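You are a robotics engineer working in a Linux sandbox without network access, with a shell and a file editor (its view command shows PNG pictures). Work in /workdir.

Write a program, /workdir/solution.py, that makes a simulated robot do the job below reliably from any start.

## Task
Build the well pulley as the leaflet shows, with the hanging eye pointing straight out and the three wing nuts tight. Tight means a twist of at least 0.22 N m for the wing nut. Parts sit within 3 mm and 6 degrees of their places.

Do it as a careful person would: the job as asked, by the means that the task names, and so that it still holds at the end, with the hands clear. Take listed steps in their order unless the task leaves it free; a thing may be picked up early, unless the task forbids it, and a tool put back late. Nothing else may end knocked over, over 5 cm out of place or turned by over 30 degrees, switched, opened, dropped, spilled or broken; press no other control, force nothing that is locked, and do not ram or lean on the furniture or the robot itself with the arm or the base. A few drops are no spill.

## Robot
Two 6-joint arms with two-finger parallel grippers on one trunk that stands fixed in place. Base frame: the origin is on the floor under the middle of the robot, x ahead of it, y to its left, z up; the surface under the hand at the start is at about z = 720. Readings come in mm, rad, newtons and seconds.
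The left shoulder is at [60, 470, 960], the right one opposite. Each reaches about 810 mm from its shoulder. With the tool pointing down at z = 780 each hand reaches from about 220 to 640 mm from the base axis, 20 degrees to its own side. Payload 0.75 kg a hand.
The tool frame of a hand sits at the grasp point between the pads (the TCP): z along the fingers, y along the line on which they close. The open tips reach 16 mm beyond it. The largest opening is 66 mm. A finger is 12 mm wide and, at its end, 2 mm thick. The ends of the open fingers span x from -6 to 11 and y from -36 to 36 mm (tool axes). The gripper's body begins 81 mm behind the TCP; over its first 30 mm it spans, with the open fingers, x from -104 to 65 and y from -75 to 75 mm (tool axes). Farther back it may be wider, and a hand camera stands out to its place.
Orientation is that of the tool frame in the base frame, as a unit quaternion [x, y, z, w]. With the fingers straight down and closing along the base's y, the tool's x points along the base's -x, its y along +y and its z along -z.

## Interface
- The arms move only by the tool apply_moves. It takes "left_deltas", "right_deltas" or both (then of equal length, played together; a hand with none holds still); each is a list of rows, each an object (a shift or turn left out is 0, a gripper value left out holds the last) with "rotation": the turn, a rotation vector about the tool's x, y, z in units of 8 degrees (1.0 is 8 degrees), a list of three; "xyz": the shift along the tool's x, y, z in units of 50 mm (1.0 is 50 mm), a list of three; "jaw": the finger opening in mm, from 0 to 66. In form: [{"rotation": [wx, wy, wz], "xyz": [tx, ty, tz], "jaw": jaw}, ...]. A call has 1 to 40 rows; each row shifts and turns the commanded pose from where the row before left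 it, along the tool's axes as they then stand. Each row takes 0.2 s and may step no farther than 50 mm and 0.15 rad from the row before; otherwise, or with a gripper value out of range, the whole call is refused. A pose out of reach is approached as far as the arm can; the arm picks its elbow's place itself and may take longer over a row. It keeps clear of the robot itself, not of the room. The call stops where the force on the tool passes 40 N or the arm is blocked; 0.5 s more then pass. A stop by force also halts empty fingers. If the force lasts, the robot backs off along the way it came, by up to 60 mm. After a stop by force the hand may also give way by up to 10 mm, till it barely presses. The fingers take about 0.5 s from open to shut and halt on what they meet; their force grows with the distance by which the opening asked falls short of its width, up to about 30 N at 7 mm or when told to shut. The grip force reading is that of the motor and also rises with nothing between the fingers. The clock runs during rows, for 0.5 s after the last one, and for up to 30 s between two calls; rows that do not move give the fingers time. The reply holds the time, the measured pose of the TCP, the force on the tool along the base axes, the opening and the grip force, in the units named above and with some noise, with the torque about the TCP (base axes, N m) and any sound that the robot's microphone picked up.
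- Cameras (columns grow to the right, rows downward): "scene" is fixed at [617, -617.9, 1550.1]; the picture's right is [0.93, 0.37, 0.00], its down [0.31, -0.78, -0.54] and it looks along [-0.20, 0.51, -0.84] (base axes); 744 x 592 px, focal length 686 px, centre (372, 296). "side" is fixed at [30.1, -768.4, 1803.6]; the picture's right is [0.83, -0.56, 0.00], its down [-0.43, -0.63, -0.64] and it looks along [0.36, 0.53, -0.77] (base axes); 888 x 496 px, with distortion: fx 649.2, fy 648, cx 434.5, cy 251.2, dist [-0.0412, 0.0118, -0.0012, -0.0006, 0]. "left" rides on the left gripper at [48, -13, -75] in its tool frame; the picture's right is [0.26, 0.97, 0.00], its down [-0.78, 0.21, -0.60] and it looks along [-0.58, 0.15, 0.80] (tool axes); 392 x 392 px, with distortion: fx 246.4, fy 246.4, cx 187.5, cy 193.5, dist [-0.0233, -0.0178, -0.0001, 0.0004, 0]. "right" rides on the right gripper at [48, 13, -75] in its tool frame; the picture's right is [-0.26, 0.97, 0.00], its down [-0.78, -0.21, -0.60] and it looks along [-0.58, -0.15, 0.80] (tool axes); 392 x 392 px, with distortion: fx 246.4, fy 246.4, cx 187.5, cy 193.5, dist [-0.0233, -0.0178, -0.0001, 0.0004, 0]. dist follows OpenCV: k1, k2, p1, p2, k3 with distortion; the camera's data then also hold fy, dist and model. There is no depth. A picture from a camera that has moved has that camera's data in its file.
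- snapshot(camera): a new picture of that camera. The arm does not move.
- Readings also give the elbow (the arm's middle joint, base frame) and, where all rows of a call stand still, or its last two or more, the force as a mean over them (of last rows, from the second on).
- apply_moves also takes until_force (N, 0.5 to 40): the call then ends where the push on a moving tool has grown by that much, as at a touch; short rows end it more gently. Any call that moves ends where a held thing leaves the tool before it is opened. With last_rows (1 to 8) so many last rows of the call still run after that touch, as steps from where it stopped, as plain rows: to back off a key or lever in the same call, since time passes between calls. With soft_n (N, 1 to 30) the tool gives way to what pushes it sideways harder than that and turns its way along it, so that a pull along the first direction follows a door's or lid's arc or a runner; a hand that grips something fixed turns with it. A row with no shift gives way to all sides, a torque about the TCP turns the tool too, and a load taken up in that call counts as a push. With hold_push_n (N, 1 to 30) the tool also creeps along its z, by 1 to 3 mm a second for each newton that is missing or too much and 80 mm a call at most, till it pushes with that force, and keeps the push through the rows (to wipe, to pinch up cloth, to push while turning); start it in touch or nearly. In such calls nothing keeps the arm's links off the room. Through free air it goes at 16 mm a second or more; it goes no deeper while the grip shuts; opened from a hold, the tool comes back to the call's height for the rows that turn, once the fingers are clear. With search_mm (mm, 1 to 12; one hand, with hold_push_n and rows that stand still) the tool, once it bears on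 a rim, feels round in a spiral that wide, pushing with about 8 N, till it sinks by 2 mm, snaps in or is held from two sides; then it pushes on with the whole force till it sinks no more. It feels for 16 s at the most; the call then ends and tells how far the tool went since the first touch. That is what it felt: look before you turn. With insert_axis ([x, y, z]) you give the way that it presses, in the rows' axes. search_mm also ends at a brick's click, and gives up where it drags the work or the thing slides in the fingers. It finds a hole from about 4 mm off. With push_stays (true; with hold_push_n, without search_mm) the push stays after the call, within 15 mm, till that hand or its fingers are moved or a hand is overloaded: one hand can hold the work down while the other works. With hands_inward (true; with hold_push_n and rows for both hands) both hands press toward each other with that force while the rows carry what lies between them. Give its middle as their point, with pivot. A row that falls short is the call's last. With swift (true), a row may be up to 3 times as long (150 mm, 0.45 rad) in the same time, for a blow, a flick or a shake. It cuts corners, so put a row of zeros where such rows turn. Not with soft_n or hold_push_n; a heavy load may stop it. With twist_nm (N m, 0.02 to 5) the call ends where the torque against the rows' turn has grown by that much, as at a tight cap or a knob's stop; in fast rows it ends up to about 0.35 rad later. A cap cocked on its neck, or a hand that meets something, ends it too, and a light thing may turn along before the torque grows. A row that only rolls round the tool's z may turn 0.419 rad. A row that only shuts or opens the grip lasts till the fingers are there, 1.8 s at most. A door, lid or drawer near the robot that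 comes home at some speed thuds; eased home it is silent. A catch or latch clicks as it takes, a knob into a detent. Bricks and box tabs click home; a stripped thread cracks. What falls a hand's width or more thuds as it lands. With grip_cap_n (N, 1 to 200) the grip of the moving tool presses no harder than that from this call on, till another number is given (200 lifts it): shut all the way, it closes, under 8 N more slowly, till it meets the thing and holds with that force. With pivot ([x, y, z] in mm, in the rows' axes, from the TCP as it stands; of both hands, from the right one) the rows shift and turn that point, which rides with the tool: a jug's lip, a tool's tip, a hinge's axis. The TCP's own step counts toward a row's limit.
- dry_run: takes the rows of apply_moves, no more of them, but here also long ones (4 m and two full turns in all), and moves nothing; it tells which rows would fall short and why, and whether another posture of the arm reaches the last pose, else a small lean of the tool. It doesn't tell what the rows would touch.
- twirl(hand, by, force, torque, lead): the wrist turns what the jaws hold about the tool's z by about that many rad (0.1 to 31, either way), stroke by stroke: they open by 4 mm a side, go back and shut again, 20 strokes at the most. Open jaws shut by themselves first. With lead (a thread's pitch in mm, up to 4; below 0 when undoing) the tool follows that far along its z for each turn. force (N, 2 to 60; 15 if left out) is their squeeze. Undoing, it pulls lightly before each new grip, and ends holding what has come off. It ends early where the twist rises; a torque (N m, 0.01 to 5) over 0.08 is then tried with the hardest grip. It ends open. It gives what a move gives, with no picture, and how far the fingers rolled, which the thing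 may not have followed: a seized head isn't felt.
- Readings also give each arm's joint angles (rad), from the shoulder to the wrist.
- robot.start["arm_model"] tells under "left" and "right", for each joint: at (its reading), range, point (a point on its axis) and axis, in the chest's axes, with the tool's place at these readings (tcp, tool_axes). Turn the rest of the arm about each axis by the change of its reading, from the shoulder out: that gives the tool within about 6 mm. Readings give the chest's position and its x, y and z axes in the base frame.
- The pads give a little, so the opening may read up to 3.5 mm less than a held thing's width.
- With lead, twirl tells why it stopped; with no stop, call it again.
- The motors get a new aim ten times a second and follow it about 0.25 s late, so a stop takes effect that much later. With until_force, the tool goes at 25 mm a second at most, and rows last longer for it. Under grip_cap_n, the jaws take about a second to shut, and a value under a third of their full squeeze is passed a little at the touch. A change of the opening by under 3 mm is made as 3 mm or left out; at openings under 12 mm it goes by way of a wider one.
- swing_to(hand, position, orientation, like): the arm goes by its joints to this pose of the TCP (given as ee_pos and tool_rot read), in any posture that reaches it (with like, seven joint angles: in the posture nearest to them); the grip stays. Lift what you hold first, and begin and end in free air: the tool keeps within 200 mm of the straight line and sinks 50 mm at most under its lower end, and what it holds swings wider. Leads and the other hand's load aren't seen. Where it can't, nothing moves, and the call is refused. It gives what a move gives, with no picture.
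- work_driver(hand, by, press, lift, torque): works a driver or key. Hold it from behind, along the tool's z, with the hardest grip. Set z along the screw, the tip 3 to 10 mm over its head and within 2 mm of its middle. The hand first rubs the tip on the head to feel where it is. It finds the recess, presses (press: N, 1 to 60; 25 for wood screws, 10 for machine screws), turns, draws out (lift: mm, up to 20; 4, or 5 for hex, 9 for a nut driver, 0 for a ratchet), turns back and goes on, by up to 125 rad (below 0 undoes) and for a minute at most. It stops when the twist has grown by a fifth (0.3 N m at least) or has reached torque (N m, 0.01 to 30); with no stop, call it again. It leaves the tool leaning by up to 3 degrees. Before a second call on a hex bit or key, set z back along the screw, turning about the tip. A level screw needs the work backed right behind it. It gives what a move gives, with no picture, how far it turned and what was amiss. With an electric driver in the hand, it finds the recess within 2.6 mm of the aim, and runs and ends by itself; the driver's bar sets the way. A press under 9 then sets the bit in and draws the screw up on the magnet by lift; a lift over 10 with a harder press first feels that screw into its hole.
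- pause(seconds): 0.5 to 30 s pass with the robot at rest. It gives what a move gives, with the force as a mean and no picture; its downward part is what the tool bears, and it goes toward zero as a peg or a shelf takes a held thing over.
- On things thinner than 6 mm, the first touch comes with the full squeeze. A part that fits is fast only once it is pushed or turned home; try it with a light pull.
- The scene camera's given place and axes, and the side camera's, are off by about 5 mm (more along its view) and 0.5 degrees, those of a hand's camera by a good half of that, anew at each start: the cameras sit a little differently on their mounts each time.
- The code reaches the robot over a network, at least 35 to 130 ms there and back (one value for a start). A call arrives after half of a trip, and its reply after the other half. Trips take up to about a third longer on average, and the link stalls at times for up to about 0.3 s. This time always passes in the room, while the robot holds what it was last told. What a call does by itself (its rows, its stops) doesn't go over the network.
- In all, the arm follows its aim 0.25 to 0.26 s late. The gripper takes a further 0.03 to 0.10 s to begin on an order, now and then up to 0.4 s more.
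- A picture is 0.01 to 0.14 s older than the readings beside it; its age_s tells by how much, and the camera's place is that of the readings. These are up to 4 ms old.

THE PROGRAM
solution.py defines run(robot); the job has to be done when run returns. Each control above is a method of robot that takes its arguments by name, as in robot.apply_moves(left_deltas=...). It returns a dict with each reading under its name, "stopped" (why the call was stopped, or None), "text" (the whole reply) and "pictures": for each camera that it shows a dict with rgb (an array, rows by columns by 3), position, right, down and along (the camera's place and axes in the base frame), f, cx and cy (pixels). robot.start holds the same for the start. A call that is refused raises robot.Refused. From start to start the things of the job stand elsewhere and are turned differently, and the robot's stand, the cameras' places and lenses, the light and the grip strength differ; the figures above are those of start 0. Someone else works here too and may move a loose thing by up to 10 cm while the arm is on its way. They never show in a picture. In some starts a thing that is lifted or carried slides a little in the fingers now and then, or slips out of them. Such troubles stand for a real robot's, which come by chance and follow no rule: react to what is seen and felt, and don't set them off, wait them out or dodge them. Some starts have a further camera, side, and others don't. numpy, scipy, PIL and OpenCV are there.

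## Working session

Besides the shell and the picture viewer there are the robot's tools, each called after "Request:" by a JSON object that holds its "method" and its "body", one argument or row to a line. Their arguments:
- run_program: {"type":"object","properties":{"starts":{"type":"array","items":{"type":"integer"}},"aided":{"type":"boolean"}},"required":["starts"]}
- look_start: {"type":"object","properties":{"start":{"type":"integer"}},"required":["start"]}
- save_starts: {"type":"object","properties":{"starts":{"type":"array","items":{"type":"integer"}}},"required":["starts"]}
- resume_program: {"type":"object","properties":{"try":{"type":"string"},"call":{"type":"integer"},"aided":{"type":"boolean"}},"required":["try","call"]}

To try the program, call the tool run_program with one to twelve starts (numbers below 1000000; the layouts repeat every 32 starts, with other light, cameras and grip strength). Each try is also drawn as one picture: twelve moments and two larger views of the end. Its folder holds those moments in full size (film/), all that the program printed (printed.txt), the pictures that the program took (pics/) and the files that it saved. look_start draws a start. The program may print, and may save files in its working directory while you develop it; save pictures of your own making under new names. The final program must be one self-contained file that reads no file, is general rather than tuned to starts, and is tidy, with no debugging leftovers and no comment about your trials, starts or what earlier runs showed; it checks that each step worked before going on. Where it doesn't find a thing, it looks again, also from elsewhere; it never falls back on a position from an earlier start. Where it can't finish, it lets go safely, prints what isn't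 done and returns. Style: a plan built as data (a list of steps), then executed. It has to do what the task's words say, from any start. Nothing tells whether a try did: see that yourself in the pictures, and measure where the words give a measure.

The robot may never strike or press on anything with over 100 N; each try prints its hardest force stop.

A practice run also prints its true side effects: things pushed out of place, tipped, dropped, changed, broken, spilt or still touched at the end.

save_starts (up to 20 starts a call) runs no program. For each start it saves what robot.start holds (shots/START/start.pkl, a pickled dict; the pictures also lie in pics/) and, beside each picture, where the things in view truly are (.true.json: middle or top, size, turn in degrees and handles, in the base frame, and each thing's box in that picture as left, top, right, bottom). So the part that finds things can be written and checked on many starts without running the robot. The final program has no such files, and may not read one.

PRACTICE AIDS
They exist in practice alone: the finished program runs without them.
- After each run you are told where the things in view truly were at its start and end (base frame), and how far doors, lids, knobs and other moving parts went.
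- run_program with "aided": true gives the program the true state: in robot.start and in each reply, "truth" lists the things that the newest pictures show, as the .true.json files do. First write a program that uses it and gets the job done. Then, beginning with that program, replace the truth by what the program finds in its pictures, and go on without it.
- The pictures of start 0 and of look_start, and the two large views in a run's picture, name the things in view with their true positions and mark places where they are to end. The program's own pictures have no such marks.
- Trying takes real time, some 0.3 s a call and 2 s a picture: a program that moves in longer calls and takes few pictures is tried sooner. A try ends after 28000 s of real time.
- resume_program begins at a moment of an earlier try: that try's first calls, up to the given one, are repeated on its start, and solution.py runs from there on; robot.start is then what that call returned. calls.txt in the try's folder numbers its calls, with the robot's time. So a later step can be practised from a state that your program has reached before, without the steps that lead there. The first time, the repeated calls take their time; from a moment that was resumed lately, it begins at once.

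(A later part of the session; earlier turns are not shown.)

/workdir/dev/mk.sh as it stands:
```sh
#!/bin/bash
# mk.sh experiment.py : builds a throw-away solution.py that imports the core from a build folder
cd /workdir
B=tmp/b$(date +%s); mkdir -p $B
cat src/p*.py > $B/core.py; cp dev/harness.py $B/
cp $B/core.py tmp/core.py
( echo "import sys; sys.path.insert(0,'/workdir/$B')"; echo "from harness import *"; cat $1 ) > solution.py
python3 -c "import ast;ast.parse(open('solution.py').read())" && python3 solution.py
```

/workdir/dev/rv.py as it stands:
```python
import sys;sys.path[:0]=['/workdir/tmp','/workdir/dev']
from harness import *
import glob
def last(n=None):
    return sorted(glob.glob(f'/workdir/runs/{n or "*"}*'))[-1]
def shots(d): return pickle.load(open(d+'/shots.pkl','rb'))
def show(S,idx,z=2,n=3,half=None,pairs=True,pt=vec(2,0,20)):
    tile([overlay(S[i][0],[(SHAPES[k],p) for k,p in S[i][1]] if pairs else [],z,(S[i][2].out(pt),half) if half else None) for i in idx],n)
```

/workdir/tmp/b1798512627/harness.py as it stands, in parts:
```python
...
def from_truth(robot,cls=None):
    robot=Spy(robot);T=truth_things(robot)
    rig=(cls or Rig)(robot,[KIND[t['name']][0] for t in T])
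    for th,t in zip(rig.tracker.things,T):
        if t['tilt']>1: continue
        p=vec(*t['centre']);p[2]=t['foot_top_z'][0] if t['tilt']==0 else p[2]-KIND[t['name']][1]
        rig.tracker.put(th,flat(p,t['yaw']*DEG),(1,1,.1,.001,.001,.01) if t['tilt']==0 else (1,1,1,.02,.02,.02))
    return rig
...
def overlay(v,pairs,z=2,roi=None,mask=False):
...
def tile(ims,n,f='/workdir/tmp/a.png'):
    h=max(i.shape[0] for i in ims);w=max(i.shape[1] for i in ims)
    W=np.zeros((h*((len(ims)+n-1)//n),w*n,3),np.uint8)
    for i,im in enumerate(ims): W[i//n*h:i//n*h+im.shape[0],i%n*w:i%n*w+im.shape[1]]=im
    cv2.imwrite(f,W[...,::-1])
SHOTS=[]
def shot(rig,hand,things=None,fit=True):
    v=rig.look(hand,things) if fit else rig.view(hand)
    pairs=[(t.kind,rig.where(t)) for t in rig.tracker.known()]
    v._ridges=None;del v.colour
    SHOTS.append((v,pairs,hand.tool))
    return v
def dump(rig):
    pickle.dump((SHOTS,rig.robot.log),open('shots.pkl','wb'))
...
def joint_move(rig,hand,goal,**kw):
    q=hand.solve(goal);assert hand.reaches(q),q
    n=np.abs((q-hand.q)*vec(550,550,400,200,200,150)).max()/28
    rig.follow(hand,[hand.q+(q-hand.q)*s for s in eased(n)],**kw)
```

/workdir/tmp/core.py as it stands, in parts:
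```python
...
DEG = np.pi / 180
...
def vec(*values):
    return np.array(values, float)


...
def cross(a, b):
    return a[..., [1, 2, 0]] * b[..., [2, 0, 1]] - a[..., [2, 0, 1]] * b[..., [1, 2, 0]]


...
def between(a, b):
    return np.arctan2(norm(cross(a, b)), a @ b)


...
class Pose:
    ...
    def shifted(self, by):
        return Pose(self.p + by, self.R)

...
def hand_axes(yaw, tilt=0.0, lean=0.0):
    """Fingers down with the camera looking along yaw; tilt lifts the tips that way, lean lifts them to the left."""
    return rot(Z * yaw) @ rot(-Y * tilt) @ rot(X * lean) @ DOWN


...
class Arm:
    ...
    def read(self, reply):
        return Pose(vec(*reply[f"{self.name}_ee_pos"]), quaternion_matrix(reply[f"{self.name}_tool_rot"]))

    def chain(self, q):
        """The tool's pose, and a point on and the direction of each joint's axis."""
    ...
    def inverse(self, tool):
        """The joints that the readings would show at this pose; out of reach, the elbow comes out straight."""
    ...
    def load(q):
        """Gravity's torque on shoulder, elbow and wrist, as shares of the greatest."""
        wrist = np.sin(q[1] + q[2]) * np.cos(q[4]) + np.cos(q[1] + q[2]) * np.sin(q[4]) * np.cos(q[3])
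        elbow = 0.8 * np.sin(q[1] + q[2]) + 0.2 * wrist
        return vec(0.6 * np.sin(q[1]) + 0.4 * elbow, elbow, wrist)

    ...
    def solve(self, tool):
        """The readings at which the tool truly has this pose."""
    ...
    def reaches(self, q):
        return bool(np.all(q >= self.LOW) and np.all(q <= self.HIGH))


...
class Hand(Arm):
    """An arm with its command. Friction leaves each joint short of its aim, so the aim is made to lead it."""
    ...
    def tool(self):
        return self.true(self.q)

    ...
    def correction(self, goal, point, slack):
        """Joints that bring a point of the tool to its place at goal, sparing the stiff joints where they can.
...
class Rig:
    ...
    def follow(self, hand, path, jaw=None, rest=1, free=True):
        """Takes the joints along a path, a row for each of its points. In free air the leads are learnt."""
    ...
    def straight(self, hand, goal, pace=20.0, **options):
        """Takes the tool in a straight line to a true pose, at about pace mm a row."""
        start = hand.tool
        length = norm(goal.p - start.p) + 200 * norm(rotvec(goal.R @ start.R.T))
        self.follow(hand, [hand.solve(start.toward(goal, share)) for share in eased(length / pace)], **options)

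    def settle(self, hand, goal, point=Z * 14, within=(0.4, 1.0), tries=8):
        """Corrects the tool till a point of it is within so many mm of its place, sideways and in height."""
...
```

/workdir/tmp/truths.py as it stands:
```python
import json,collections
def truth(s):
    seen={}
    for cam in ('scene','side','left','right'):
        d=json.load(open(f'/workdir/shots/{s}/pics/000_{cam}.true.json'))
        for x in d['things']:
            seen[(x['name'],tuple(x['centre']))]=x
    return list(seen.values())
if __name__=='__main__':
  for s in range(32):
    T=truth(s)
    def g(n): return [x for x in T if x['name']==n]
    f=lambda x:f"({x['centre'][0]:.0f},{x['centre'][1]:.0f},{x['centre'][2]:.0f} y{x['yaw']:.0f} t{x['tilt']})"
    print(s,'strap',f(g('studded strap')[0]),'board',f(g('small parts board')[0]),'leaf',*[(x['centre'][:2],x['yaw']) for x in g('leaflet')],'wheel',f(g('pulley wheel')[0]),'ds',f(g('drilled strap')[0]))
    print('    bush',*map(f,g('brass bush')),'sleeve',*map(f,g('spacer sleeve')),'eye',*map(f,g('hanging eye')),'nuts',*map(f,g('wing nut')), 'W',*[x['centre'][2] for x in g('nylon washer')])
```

View /workdir/tmp/a.png

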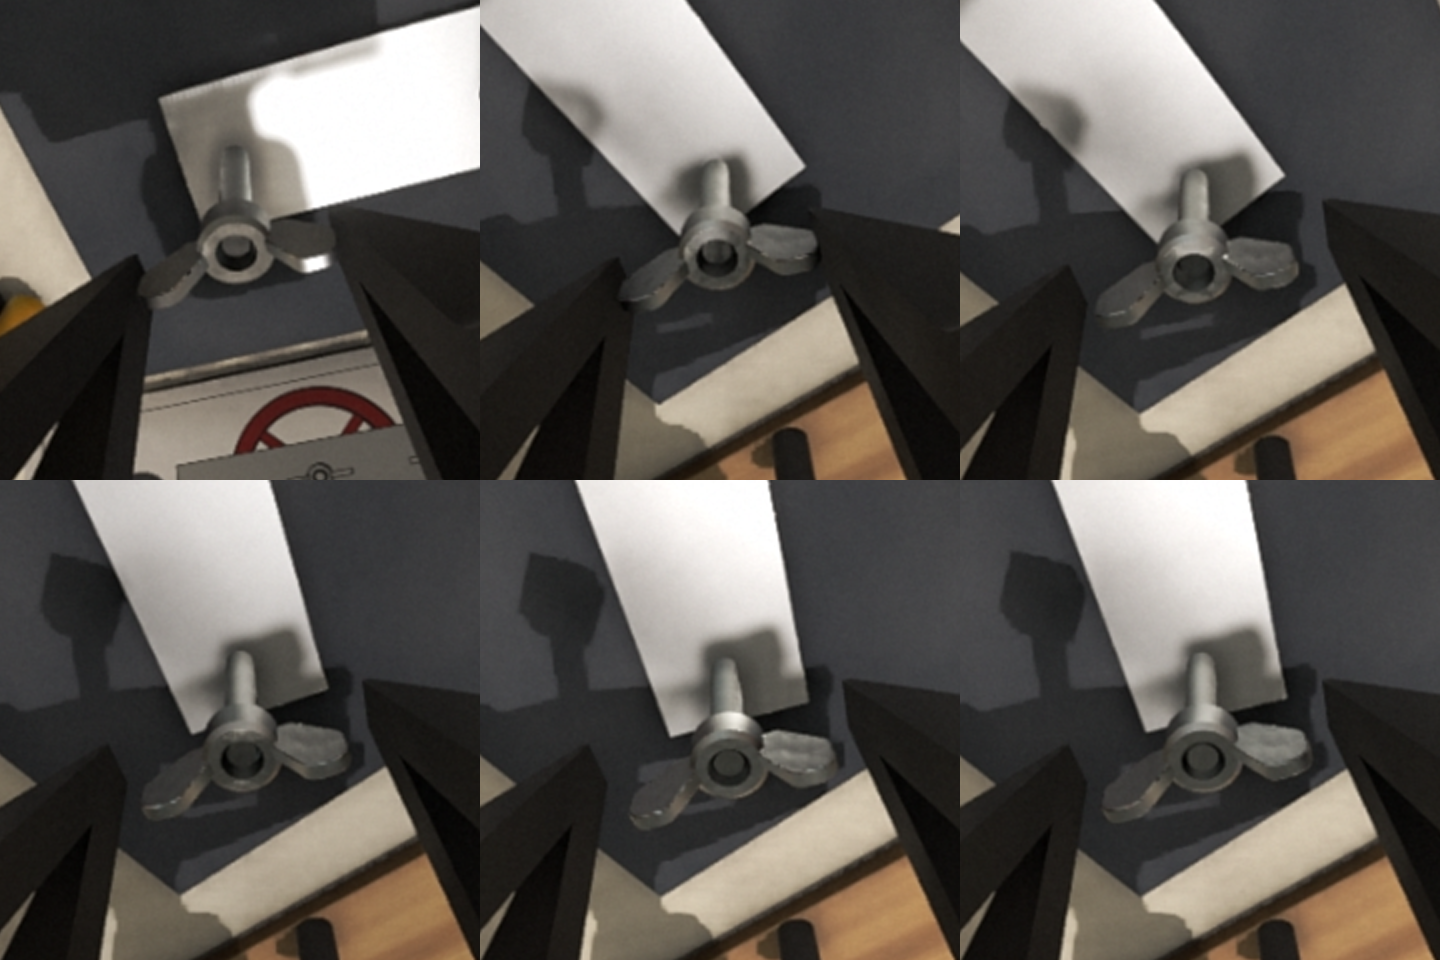

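```bash
cd /workdir; python3 - <<'EOF'
import sys;sys.path.insert(0,'/workdir/dev')
from rv import *
st=pickle.load(open('/workdir/runs/006_start21/log.pkl','rb'))[0][1]
S,L=shots(last('008'))
H=Hand(st,'right');cmd=H.command;M=[]
for n,k,kw,r in L:
    if k!='apply_moves': continue
    for row in kw['right_deltas']:
        cmd=cmd@Pose(vec(*row.get('xyz',(0,0,0)))*50,rot(vec(*row.get('rotation',(0,0,0)))*8*DEG))
    a=H.inverse(cmd);q=H.inverse(H.read(r));t,P,A=H.chain(q)
    F=vec(*r['right_ft_force']);T=vec(*r['right_wrist_torque'])
    tau=cross(A,t.p-P)@F/1000+A@T
    M.append((n,(a-q)/DEG,tau,F))
np.set_printoptions(precision=2)
for m in M[::2]: print(*m)
for j in range(6):
    x=np.array([m[1][j] for m in M]);y=np.array([m[2][j] for m in M]);c=np.polyfit(x,y,1);print(j,c,np.std(y-np.polyval(c,x)))
print([k for k in r if k.startswith('right')])
EOF
python3 - <<'EOF'
import sys;sys.path.insert(0,'/workdir/tmp')
from truths import *
import numpy as np
for s in range(32):
    T=truth(s);g=lambda n:[x for x in T if x['name']==n][0]
    m,l,b,w,st=g('rubber work mat'),g('leaflet'),g('small parts board'),g('wheel board'),g('studded strap')
    print(s,'mat',m['centre'][:2],m['yaw'],'strap',st['centre'][:2],st['yaw'],'leaf',l['centre'][:2],l['yaw'],'pb',b['centre'][:2],b['yaw'],'wb',w['centre'][:2],w['yaw'],sorted(set(x['name'] for x in T)-{'rubber work mat','leaflet','small parts board','wheel board','studded strap','nylon washer','brass bush','pulley wheel','spacer sleeve','hanging eye','drilled strap','wing nut','blue t-shirt'}))
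EOF
```

```text
1 [ 0.22  0.62  0.46  0.42 -0.25  0.04] [ 0.17 -1.54 -1.4  -0.02 -0.04 -0.07] [1.2 0.9 4.4]
5 [ 0.08  0.24 -0.14  0.79 -0.61 -0.1 ] [-0.19  0.79  3.17 -0.    2.11  0.  ] [-7.1 -6.9  0.7]
9 [ 0.29  0.57  0.48  0.48 -0.35  0.04] [ 0.12 -1.34 -1.21 -0.06 -0.12 -0.05] [1.1 1.2 3.5]
12 [-0.11  0.45  0.48  0.44  0.1  -0.38] [ 0.29 -0.76 -0.1   0.2   0.01  0.08] [-1.6 -0.1  2. ]
14 [-0.01 -1.55  0.5   0.76 -0.09 -0.55] [ 0.24  0.13 -2.17 -0.03 -1.25 -0.04] [ 4.9  4.9 -3.2]
16 [-0.23 -1.6   0.36  0.76  0.19 -0.81] [ 0.01  0.78 -1.28  0.06 -1.13  0.07] [ 3.6  3.3 -4.8]
19 [-0.26  0.6   0.31  0.92 -0.86 -0.72] [ 0.23 -0.59  0.77 -0.    0.77 -0.06] [-2.5 -1.5  3.6]
21 [-0.01  0.42  0.34  1.05 -0.57 -0.85] [ 0.15 -0.12  0.66 -0.01  0.49 -0.05] [-1.7 -1.1  1.6]
23 [ 0.09  0.39  0.34  1.05 -0.24 -0.88] [-0.1  -1.04 -0.8  -0.14 -0.02 -0.06] [1.1 0.4 2.8]
26 [-0.18  0.73  0.31  1.03 -0.5  -0.94] [ 0.32 -1.17 -0.88  0.15 -0.03  0.05] [0.3 1.6 3.1]
28 [-0.13  0.58  0.29  1.12 -0.24 -1.12] [-0.46 -0.94 -0.44 -0.01 -0.01  0.09] [ 0.6 -0.8  2.5]
32 [ 0.02 -1.64 -0.4   0.71  0.06 -0.27] [ 0.16  2.12  1.68  0.06  0.12 -0.02] [-1.4 -0.7 -5.7]
35 [ 0.05  0.03  0.06  0.53 -0.35 -0.01] [-0.56  2.05  4.34 -0.02  2.8   0.04] [-10.2 -10.8  -0.7]
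37 [-0.26 -2.46  0.93  0.84 -0.68 -0.59] [ 0.53 -0.5  -3.61  0.07 -2.87 -0.01] [10.4 11.  -2.3]
39 [-0.27 -2.39 -0.42  0.77  0.09 -0.23] [-0.08  2.54  1.71 -0.06  0.21  0.01] [-1.4 -1.5 -4.6]
42 [ 0.01 -0.27  0.58  0.64 -0.85 -0.45] [-0.17  1.37  3.99 -0.04  2.76 -0.01] [-10.8 -10.5   0.9]
44 [-0.04 -2.58  0.48  0.62 -0.64 -0.26] [ 0.01  1.79  0.56  0.09 -0.28  0.03] [ 1.3  1.3 -3.6]
46 [-0.04 -0.02  0.29  0.61 -0.5  -0.59] [-0.05  1.54  3.83  0.16  2.54  0.05] [-10.1  -9.4   0.3]
48 [-0.25 -0.09  1.03  0.81 -0.23 -0.54] [ 0.07 -1.58 -1.25 -0.   -0.52  0.01] [0.9 1.  2.1]
51 [ 0.08  0.14  0.07  0.57 -0.16 -0.05] [ 0.2  -0.64  0.16  0.11  0.53 -0.01] [-1.5 -0.9  2. ]
53 [ 0.06 -2.82  1.4   0.68 -1.04 -0.22] [ 0.22 -0.53 -3.64 -0.05 -2.84 -0.  ] [10.8 10.6 -2.9]
55 [-0.29 -2.82  1.    1.06 -0.66 -0.77] [ 0.1   0.26 -2.13 -0.01 -1.96  0.02] [ 7.1  6.9 -3.2]
57 [ 0.07 -0.12  0.25  0.88  0.   -0.45] [ 0.1  -1.74 -2.05  0.   -0.87  0.04] [3.8 3.9 2.1]
59 [ 0.02  0.17 -0.16  0.8  -0.34 -0.16] [-0.56 -0.27  0.96 -0.12  1.09  0.03] [-2.5 -3.6  2.1]
0 [-0.5   0.02] 0.3119407211646548
1 [-0.39 -0.37] 1.1486343545602729
2 [-3.5   1.05] 1.7821919339823873
3 [-0.12  0.09] 0.09773986299628244
4 [-0.08 -0.21] 1.5171368486057055
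5 [-0.02 -0.01] 0.038892068059534074
[]
0 mat [557.0, -28.0] -89.0 strap [557.0, -28.0] -89.0 leaf [750.0, -10.0] -90.0 pb [515.0, -290.0] -90.0 wb [509.0, 278.0] -88.0 []
1 mat [439.0, -83.0] -100.0 strap [439.0, -83.0] -100.0 leaf [650.0, -60.0] -90.0 pb [415.0, -340.0] -90.0 wb [422.0, 211.0] -90.0 []
2 mat [565.0, -25.0] -90.0 strap [565.0, -25.0] -90.0 leaf [750.0, -10.0] -90.0 pb [515.0, -290.0] -90.0 wb [505.0, 258.0] -80.0 []
3 mat [422.0, -42.0] -90.0 strap [422.0, -42.0] -90.0 leaf [650.0, -10.0] -90.0 pb [415.0, -290.0] -90.0 wb [401.0, 281.0] -87.0 []
4 mat [554.0, -31.0] -90.0 strap [554.0, -31.0] -90.0 leaf [750.0, -10.0] -90.0 pb [515.0, -290.0] -90.0 wb [531.0, 258.0] -90.0 []Traceback (most recent call last):
  File "<stdin>", line 6, in <module>
  File "<stdin>", line 5, in <lambda>
IndexError: list index out of range
```

```bash
cd /workdir; python3 - <<'EOF'
import sys;sys.path.insert(0,'/workdir/tmp')
from truths import *
import numpy as np
for s in range(32):
    T=truth(s);g=lambda n:([x for x in T if x['name']==n] or [{'centre':[0,0],'yaw':0}])[0]
    f=lambda x:'(%d,%d;%d)'%(*x['centre'][:2],x['yaw'])
    m,l,b,w,st=g('rubber work mat'),g('leaflet'),g('small parts board'),g('wheel board'),g('studded strap')
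    print(s,'mat',f(m),'strap',f(st) if f(st)!=f(m) else '','leaf',f(l),'pb',f(b),'wb',f(w),'|',*['%s(%d,%d,%d;%d,t%d)'%(x['name'].split()[-1][0],*x['centre'],x['yaw'],x['tilt']) for x in T if x['name'] in('wing nut','brass bush','spacer sleeve','hanging eye','pulley wheel','drilled strap') and x['tilt']>(5 if 'eye' in x['name'] else 2)])
EOF
```

```text
0 mat (557,-28;-89) strap  leaf (750,-10;-90) pb (515,-290;-90) wb (509,278;-88) | n(543,-230,735;98,t117) n(552,-397,728;-124,t90) n(426,-315,735;144,t117)
1 mat (439,-83;-100) strap  leaf (650,-60;-90) pb (415,-340;-90) wb (422,211;-90) | b(295,-377,728;105,t90) n(331,-275,735;-73,t117) n(329,-451,726;-20,t117) n(498,-331,735;159,t117)
2 mat (565,-25;-90) strap  leaf (750,-10;-90) pb (515,-290;-90) wb (505,258;-80) | b(635,-219,728;-91,t90) s(638,-265,728;-93,t90) e(594,-400,733;176,t19) n(407,-227,730;-85,t163) n(609,-320,735;-105,t117) n(489,-401,726;-17,t117)
3 mat (422,-42;-90) strap  leaf (650,-10;-90) pb (415,-290;-90) wb (401,281;-87) | n(537,-236,726;99,t117)
4 mat (554,-31;-90) strap  leaf (750,-10;-90) pb (515,-290;-90) wb (531,258;-90) | b(399,-178,728;25,t90) n(454,-219,735;-163,t117)
5 mat (515,-25;-90) strap  leaf (0,0;0) pb (458,-287;-85) wb (470,279;-88) | n(399,-197,730;-172,t163)
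6 mat (441,-82;-90) strap  leaf (650,-60;-90) pb (397,-344;-87) wb (423,217;-95) | s(344,-236,728;-177,t90) e(498,-430,733;29,t19) n(303,-250,728;-84,t89)
7 mat (533,-90;-88) strap  leaf (0,0;0) pb (515,-340;-90) wb (501,222;-94) | n(622,-290,733;12,t132)
8 mat (515,25;-90) strap  leaf (700,40;-90) pb (465,-240;-90) wb (473,334;-84) | n(431,-145,728;57,t85) n(426,-351,726;-6,t117)
9 mat (515,25;-90) strap  leaf (700,40;-90) pb (465,-240;-90) wb (466,318;-94) | n(583,-179,726;85,t117)
10 mat (465,-75;-90) strap  leaf (650,-60;-90) pb (408,-340;-93) wb (424,234;-95) | n(352,-239,728;85,t89) n(426,-441,726;177,t117)
11 mat (451,-48;-89) strap  leaf (650,-10;-90) pb (415,-290;-90) wb (419,280;-94) | s(285,-350,728;-88,t90) n(295,-230,726;-84,t117) n(345,-405,726;7,t117) n(541,-343,726;-172,t117)
12 mat (515,75;-90) strap  leaf (700,90;-90) pb (465,-190;-90) wb (465,360;-90) | b(510,-79,728;3,t90) w(486,244,741;-78,t7) s(340,-211,728;-94,t90) n(415,-128,735;-64,t117) n(524,-285,728;148,t87)
13 mat (496,-35;-89) strap  leaf (0,0;0) pb (465,-290;-90) wb (0,0;0) | n(354,-306,728;125,t87) n(423,-320,735;103,t117) n(452,-403,726;12,t117)
14 mat (446,-88;-91) strap  leaf (650,-60;-90) pb (415,-340;-90) wb (425,225;-94) | s(537,-264,733;-104,t72) n(389,-290,736;-179,t103) n(331,-431,733;55,t133) n(530,-374,726;-88,t117)
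15 mat (465,75;-90) strap  leaf (650,90;-90) pb (415,-190;-90) wb (402,370;-76) | n(379,-123,735;93,t117) n(477,-299,728;95,t90)
16 mat (465,-75;-90) strap  leaf (650,-60;-90) pb (408,-339;-89) wb (432,210;-90) | n(293,-248,728;-24,t87) n(344,-411,736;160,t102)
17 mat (547,-39;-83) strap  leaf (750,-10;-90) pb (515,-290;-90) wb (517,291;-91) | s(398,-183,728;-150,t90) n(555,-231,735;166,t117) n(460,-348,735;-54,t117)
18 mat (524,-37;-85) strap  leaf (750,-10;-90) pb (515,-290;-90) wb (503,283;-96) | n(444,-303,735;157,t117) n(457,-356,736;-25,t110)
19 mat (435,-85;-89) strap  leaf (644,-69;-91) pb (415,-340;-90) wb (414,225;-86) | b(295,-350,728;105,t90) n(298,-277,727;-144,t99) n(348,-378,736;68,t108) n(441,-451,726;-25,t117)
20 mat (465,25;-90) strap (439,141;-15) leaf (650,40;-90) pb (422,-240;-86) wb (421,326;-85) | s(294,-242,728;92,t90) n(330,-151,728;58,t87) n(456,-349,728;-90,t90) n(358,-318,735;57,t117)
21 mat (465,-25;-90) strap  leaf (650,-10;-90) pb (415,-290;-90) wb (430,259;-90) | n(370,-356,735;85,t117) n(462,-401,726;44,t117)
22 mat (507,-29;-89) strap  leaf (0,0;0) pb (464,-289;-87) wb (478,273;-88) | b(437,-185,728;-30,t90) n(438,-404,726;-76,t117)
23 mat (565,-25;-90) strap  leaf (750,-10;-90) pb (525,-291;-92) wb (500,262;-98) | n(396,-337,726;-98,t117)
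24 mat (515,-25;-90) strap  leaf (700,-10;-90) pb (468,-284;-92) wb (464,283;-91) | w(465,170,742;-74,t12) s(512,-177,730;-10,t82) n(429,-396,728;-89,t90)
25 mat (565,25;-90) strap  leaf (750,40;-90) pb (515,-240;-90) wb (514,336;-81) | s(390,-215,728;77,t90) n(449,-286,735;-2,t117)
26 mat (454,2;-90) strap  leaf (650,40;-90) pb (415,-240;-90) wb (382,310;-88) | n(502,-192,735;105,t117) n(540,-272,726;152,t117) n(349,-271,735;-173,t117)
27 mat (515,-25;-90) strap  leaf (700,-10;-90) pb (479,-291;-90) wb (465,282;-96) | n(488,-191,728;97,t92) n(397,-302,735;175,t117) n(433,-384,730;-176,t76)
28 mat (493,12;-85) strap  leaf (700,40;-90) pb (465,-240;-90) wb (465,329;-94) | n(587,-194,726;82,t117) n(375,-319,735;-125,t117)
29 mat (465,-75;-90) strap  leaf (650,-60;-90) pb (415,-340;-90) wb (403,221;-88) | b(286,-293,728;-95,t90) n(496,-233,726;-149,t117) n(354,-368,735;43,t117) n(544,-424,726;121,t117)
30 mat (465,-75;-90) strap  leaf (650,-60;-90) pb (415,-340;-90) wb (422,219;-96) | s(484,-227,730;-179,t81) n(522,-269,730;-70,t76) n(468,-451,726;51,t117)
31 mat (446,-89;-85) strap  leaf (650,-60;-90) pb (415,-343;-89) wb (422,207;-95) | n(293,-418,726;-88,t117) n(544,-406,726;-27,t117)
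```

```bash
cd /workdir; cat > exp/e4.py <<'EOF'
def run(robot):
    rig=from_truth(robot);R=rig.right;L=rig.left;robot=rig.robot
    try:
        joint_move(rig,R,Pose(vec(330,-400,980),hand_axes(0)))
        for p,yaw,tilt in (((400,200,880),0,0),((420,130,860),-50,-10),((420,50,860),-40,0),((400,290,850),-90,0),((400,100,860),-140,0)):
            joint_move(rig,L,Pose(vec(*p),hand_axes(yaw*DEG,tilt*DEG)),jaw=30);shot(rig,L)
        for yaw,tilt in ((-90,0),(-90,50),(-90,65),(-90,78),(90,-52),(90,-66)):
            g=Pose(vec(325,-110,850),hand_axes(yaw*DEG,tilt*DEG))
            if tilt==0: g=Pose(vec(325,0,850),g.R)
            q=L.solve(g.shifted(-Z*100));print(yaw,tilt,q,end=' ')
            if not L.reaches(q): print('no');continue
            joint_move(rig,L,g);g=g.shifted(-Z*(45 if abs(tilt)>60 else 80));rig.straight(L,g,10);rig.settle(L,g,within=(1,1.5),tries=3)
            for i in range(45):
                g=g.shifted(-Z*2);rig.follow(L,[L.correction(g,Z*14,(.5,1,.8*DEG))],free=False)
                if L.tool.p[2]-g.p[2]>6: break
            print('tcp height %.1f'%(L.tool.p[2]-720),'tilt',round(between(L.tool.axis,-Z)/DEG,1),L.force,L.torque)
            rig.straight(L,L.tool.shifted(Z*90),15)
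        joint_move(rig,L,Pose(vec(350,130,980),hand_axes(-90*DEG,50*DEG)))
        for p,yaw,tilt in (((400,-300,880),0,0),((440,-250,860),50,-10),((420,-150,860),40,0),((400,-290,830),90,0)):
            joint_move(rig,R,Pose(vec(*p),hand_axes(yaw*DEG,tilt*DEG)),jaw=40);shot(rig,R)
        for yaw in (0,90,180,-90):
            joint_move(rig,R,Pose(vec(370,-110,850),hand_axes((yaw-360*(yaw>170)*0)*DEG)));v=shot(rig,L,fit=False);SHOTS[-1]=SHOTS[-1][:2]+(R.tool,)
    finally: dump(rig)
EOF
dev/mk.sh exp/e4.py
```

```text
(no output)
```

Request:
{"method": "run_program", "body": {
  "starts": [21],
  "aided": true
}}

```text
start 21: the program ran to its end; ended at 252 s after 192 calls; force stops 0; side effects: none; picture: runs/011_start21/film.png
truly, at the start (base frame, mm): studded strap middle [465.0, -25.0, 753.0], turned -90.0 degrees; nylon washer middle [410.0, -290.0, 739.0], turned -90.0 degrees; nylon washer middle [410.0, -348.0, 739.0], turned -90.0 degrees; brass bush middle [504.0, -192.0, 733.0], turned 145.0 degrees; pulley wheel middle [426.0, 184.0, 742.0], turned 115.0 degrees; spacer sleeve middle [418.0, -208.0, 747.0], turned 124.0 degrees; hanging eye middle [480.0, -319.0, 745.0], turned -90.0 degrees; drilled strap middle [430.0, 329.0, 739.0], turned 0.0 degrees; wing nut middle [343.0, -232.0, 739.0], turned -90.0 degrees; wing nut middle [370.0, -356.0, 735.0], turned 85.0 degrees; wing nut middle [462.0, -401.0, 726.0], turned 44.0 degrees; rubber work mat middle [465.0, -25.0, 722.0], turned -90.0 degrees; wheel board middle [430.0, 259.0, 729.0], turned -90.0 degrees; small parts board middle [415.0, -290.0, 732.0], turned -90.0 degrees; leaflet middle [650.0, -10.0, 853.0], turned -90.0 degrees; blue t-shirt middle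 [463.0, -656.0, 765.0], its own corners (two of the hem, then the upper outer ends) [[563.0, -700.0, 722.0], [530.0, -681.0, 721.0], [560.0, -616.0, 750.0], [560.0, -631.0, 724.0]], the middle of its top edge [405.0, -634.0, 798.0], 12% lying open
truly, at the end (base frame, mm): studded strap middle [465.0, -25.0, 753.0], turned -90.0 degrees; nylon washer middle [410.0, -290.0, 739.0], turned -90.0 degrees; nylon washer middle [410.0, -348.0, 739.0], turned -90.0 degrees; brass bush middle [504.0, -192.0, 733.0], turned 145.0 degrees; pulley wheel middle [426.0, 184.0, 742.0], turned 115.0 degrees; spacer sleeve middle [418.0, -208.0, 747.0], turned 124.0 degrees; hanging eye middle [480.0, -319.0, 745.0], turned -90.0 degrees; drilled strap middle [430.0, 329.0, 739.0], turned 0.0 degrees; wing nut middle [343.0, -232.0, 739.0], turned -90.0 degrees; wing nut middle [370.0, -356.0, 735.0], turned 85.0 degrees; wing nut middle [462.0, -401.0, 726.0], turned 44.0 degrees; rubber work mat middle [465.0, -25.0, 722.0], turned -90.0 degrees; small parts board middle [415.0, -290.0, 732.0], turned -90.0 degrees; leaflet middle [650.0, -10.0, 853.0], turned -90.0 degrees; wheel board middle [430.0, 259.0, 729.0], turned -90.0 degrees
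-90 0 [-1.1  1.1  1.  -0.   1.   0.5] tcp height 15.4 tilt 0.4 [-6.2 13.   9.7] [ 0.2  0.1 -0.1]
-90 50 [-1.   1.2  1.2 -1.5  0.4  1.8] tcp height 17.2 tilt 50.7 [-0.7  3.4 11.3] [-0.   0.  -0.1]
-90 65 [-1.   1.2  1.2 -2.1  0.6  2.5] tcp height 24.0 tilt 65.6 [-4.5  9.4 12. ] [0.9 0.1 0. ]
-90 78 [-1.   1.3  1.2 -2.4  0.9  2.7] tcp height 46.4 tilt 78.6 [-5.4 10.  11.5] [ 0.7  0.2 -0. ]
90 -52 [-1.   1.2  1.2 -1.6  0.4 -1.2] tcp height 22.4 tilt 52.2 [-4.5 11.3 13.5] [1.4 0.2 0.1]
90 -66 [-1.   1.2  1.3 -2.2  0.6 -0.7] tcp height 57.1 tilt 66.5 [-7.5 13.8 15.8] [2.5 0.  0.8]
```

```bash
cd /workdir; python3 - <<'EOF'
import sys;sys.path.insert(0,'/workdir/dev')
from rv import *
S,L=shots(last())
ims=[]
for v,pairs,tool in S[-4:]:
    pr=[(sh,tool.shifted(tool.R[:,1]*s*20)) for s,sh in FINGERS.items()]
    ims.append(overlay(v,pr,2))
tile(ims,2)
EOF
```

```text
(no output)
```

View /workdir/tmp/a.png

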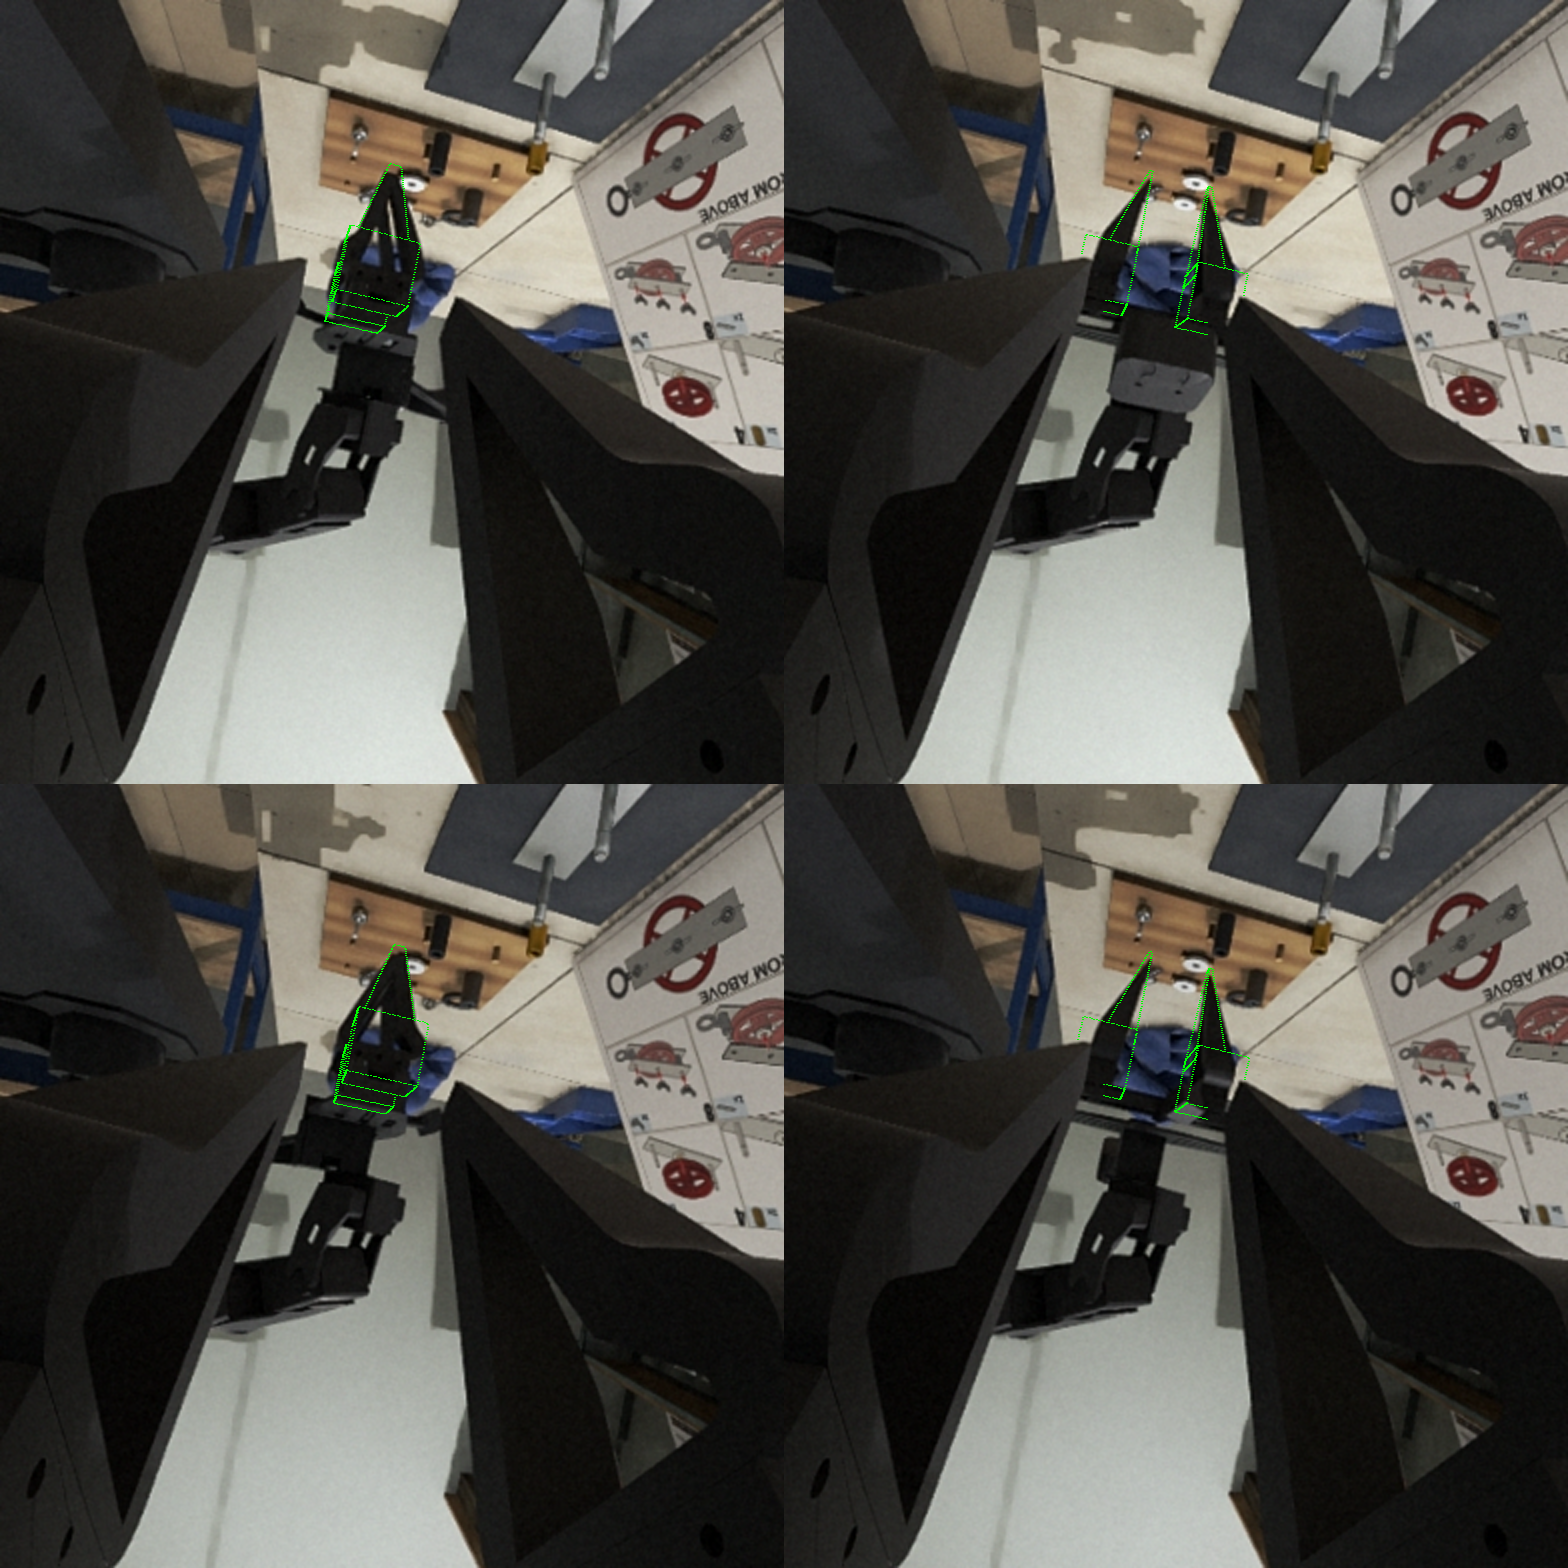

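```bash
cd /workdir; python3 - <<'EOF'
import sys;sys.path.insert(0,'/workdir/dev')
from rv import *
S,L=shots(last('011'))
o=[]
for n,k,kw,r in L:
    if k=='apply_moves' and 'left_deltas' in kw:
        if len(kw['left_deltas'])>2: print(' '.join(o[-16:]));o=[]
        else: o.append('%.1f/%.1f'%(r['left_ee_pos'][2]-720,r['left_ft_force'][2]))
print([k for k in r if 'mean' in k])
print(set(k for *_,r in L for k in r))
EOF
```

```text
39.0/1.6 38.4/1.9 38.5/2.8 36.0/2.7 33.8/3.1 32.7/3.8 31.8/2.3 30.5/2.2 27.2/3.1 24.1/1.9 21.2/3.2 21.2/3.1 19.1/2.5 18.2/2.8 16.6/7.9 16.6/9.7


39.9/3.8 39.0/3.4 35.5/3.5 34.1/3.7 32.0/4.7 30.3/4.0 28.9/3.9 25.6/4.3 24.5/3.8 22.4/4.6 20.8/4.9 17.8/2.6 17.8/5.9 17.8/10.1 17.4/10.2 17.4/11.3


44.3/4.1 42.2/4.3 40.0/5.5 39.4/3.8 37.2/4.7 34.7/5.3 32.7/4.8 30.0/5.0 28.2/4.8 27.2/4.3 26.1/3.5 23.2/4.3 20.4/5.3 20.8/8.5 21.5/9.4 21.9/12.0


67.1/3.9 64.1/5.2 62.6/5.0 61.2/5.9 58.7/6.1 56.9/6.2 55.3/6.0 53.9/5.0 50.7/5.4 48.9/5.3 46.8/4.9 44.2/5.6 44.3/3.7 43.3/6.4 43.6/7.3 43.6/11.5


46.5/5.3 44.6/4.2 42.8/4.4 40.2/4.5 38.4/4.4 36.2/5.0 34.2/4.6 31.6/3.5 30.3/4.1 28.6/4.3 27.5/4.0 24.4/4.8 22.4/5.8 21.8/8.5 21.9/8.1 22.3/13.5


76.7/4.6 74.6/4.2 73.3/4.3 71.2/4.2 68.9/4.9 66.3/4.6 64.0/5.1 63.3/4.5 59.5/5.8 58.3/3.6 56.3/4.4 54.2/8.7 54.2/6.7 54.0/7.7 54.6/11.9 55.1/15.8

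[]
{'left_tool_rot', 'left_elbow', 'right_grip_width', 'left_finger_force', "right joints allow a turn about the tool's z of", 'left_ee_pos', 'chest axes', 'left_grip_width', 'right_ft_force', 'chest position', 'taken', "left joints allow a turn about the tool's z of", 'right_tool_rot', 'right_ee_pos', 'left_joint angles', 'text', 'right_wrist_torque', 'left_ft_force', 'left_wrist_torque', 'stopped', 'right_finger_force', 'time', 'right_joint angles', 'right_elbow', 'truth'}
```

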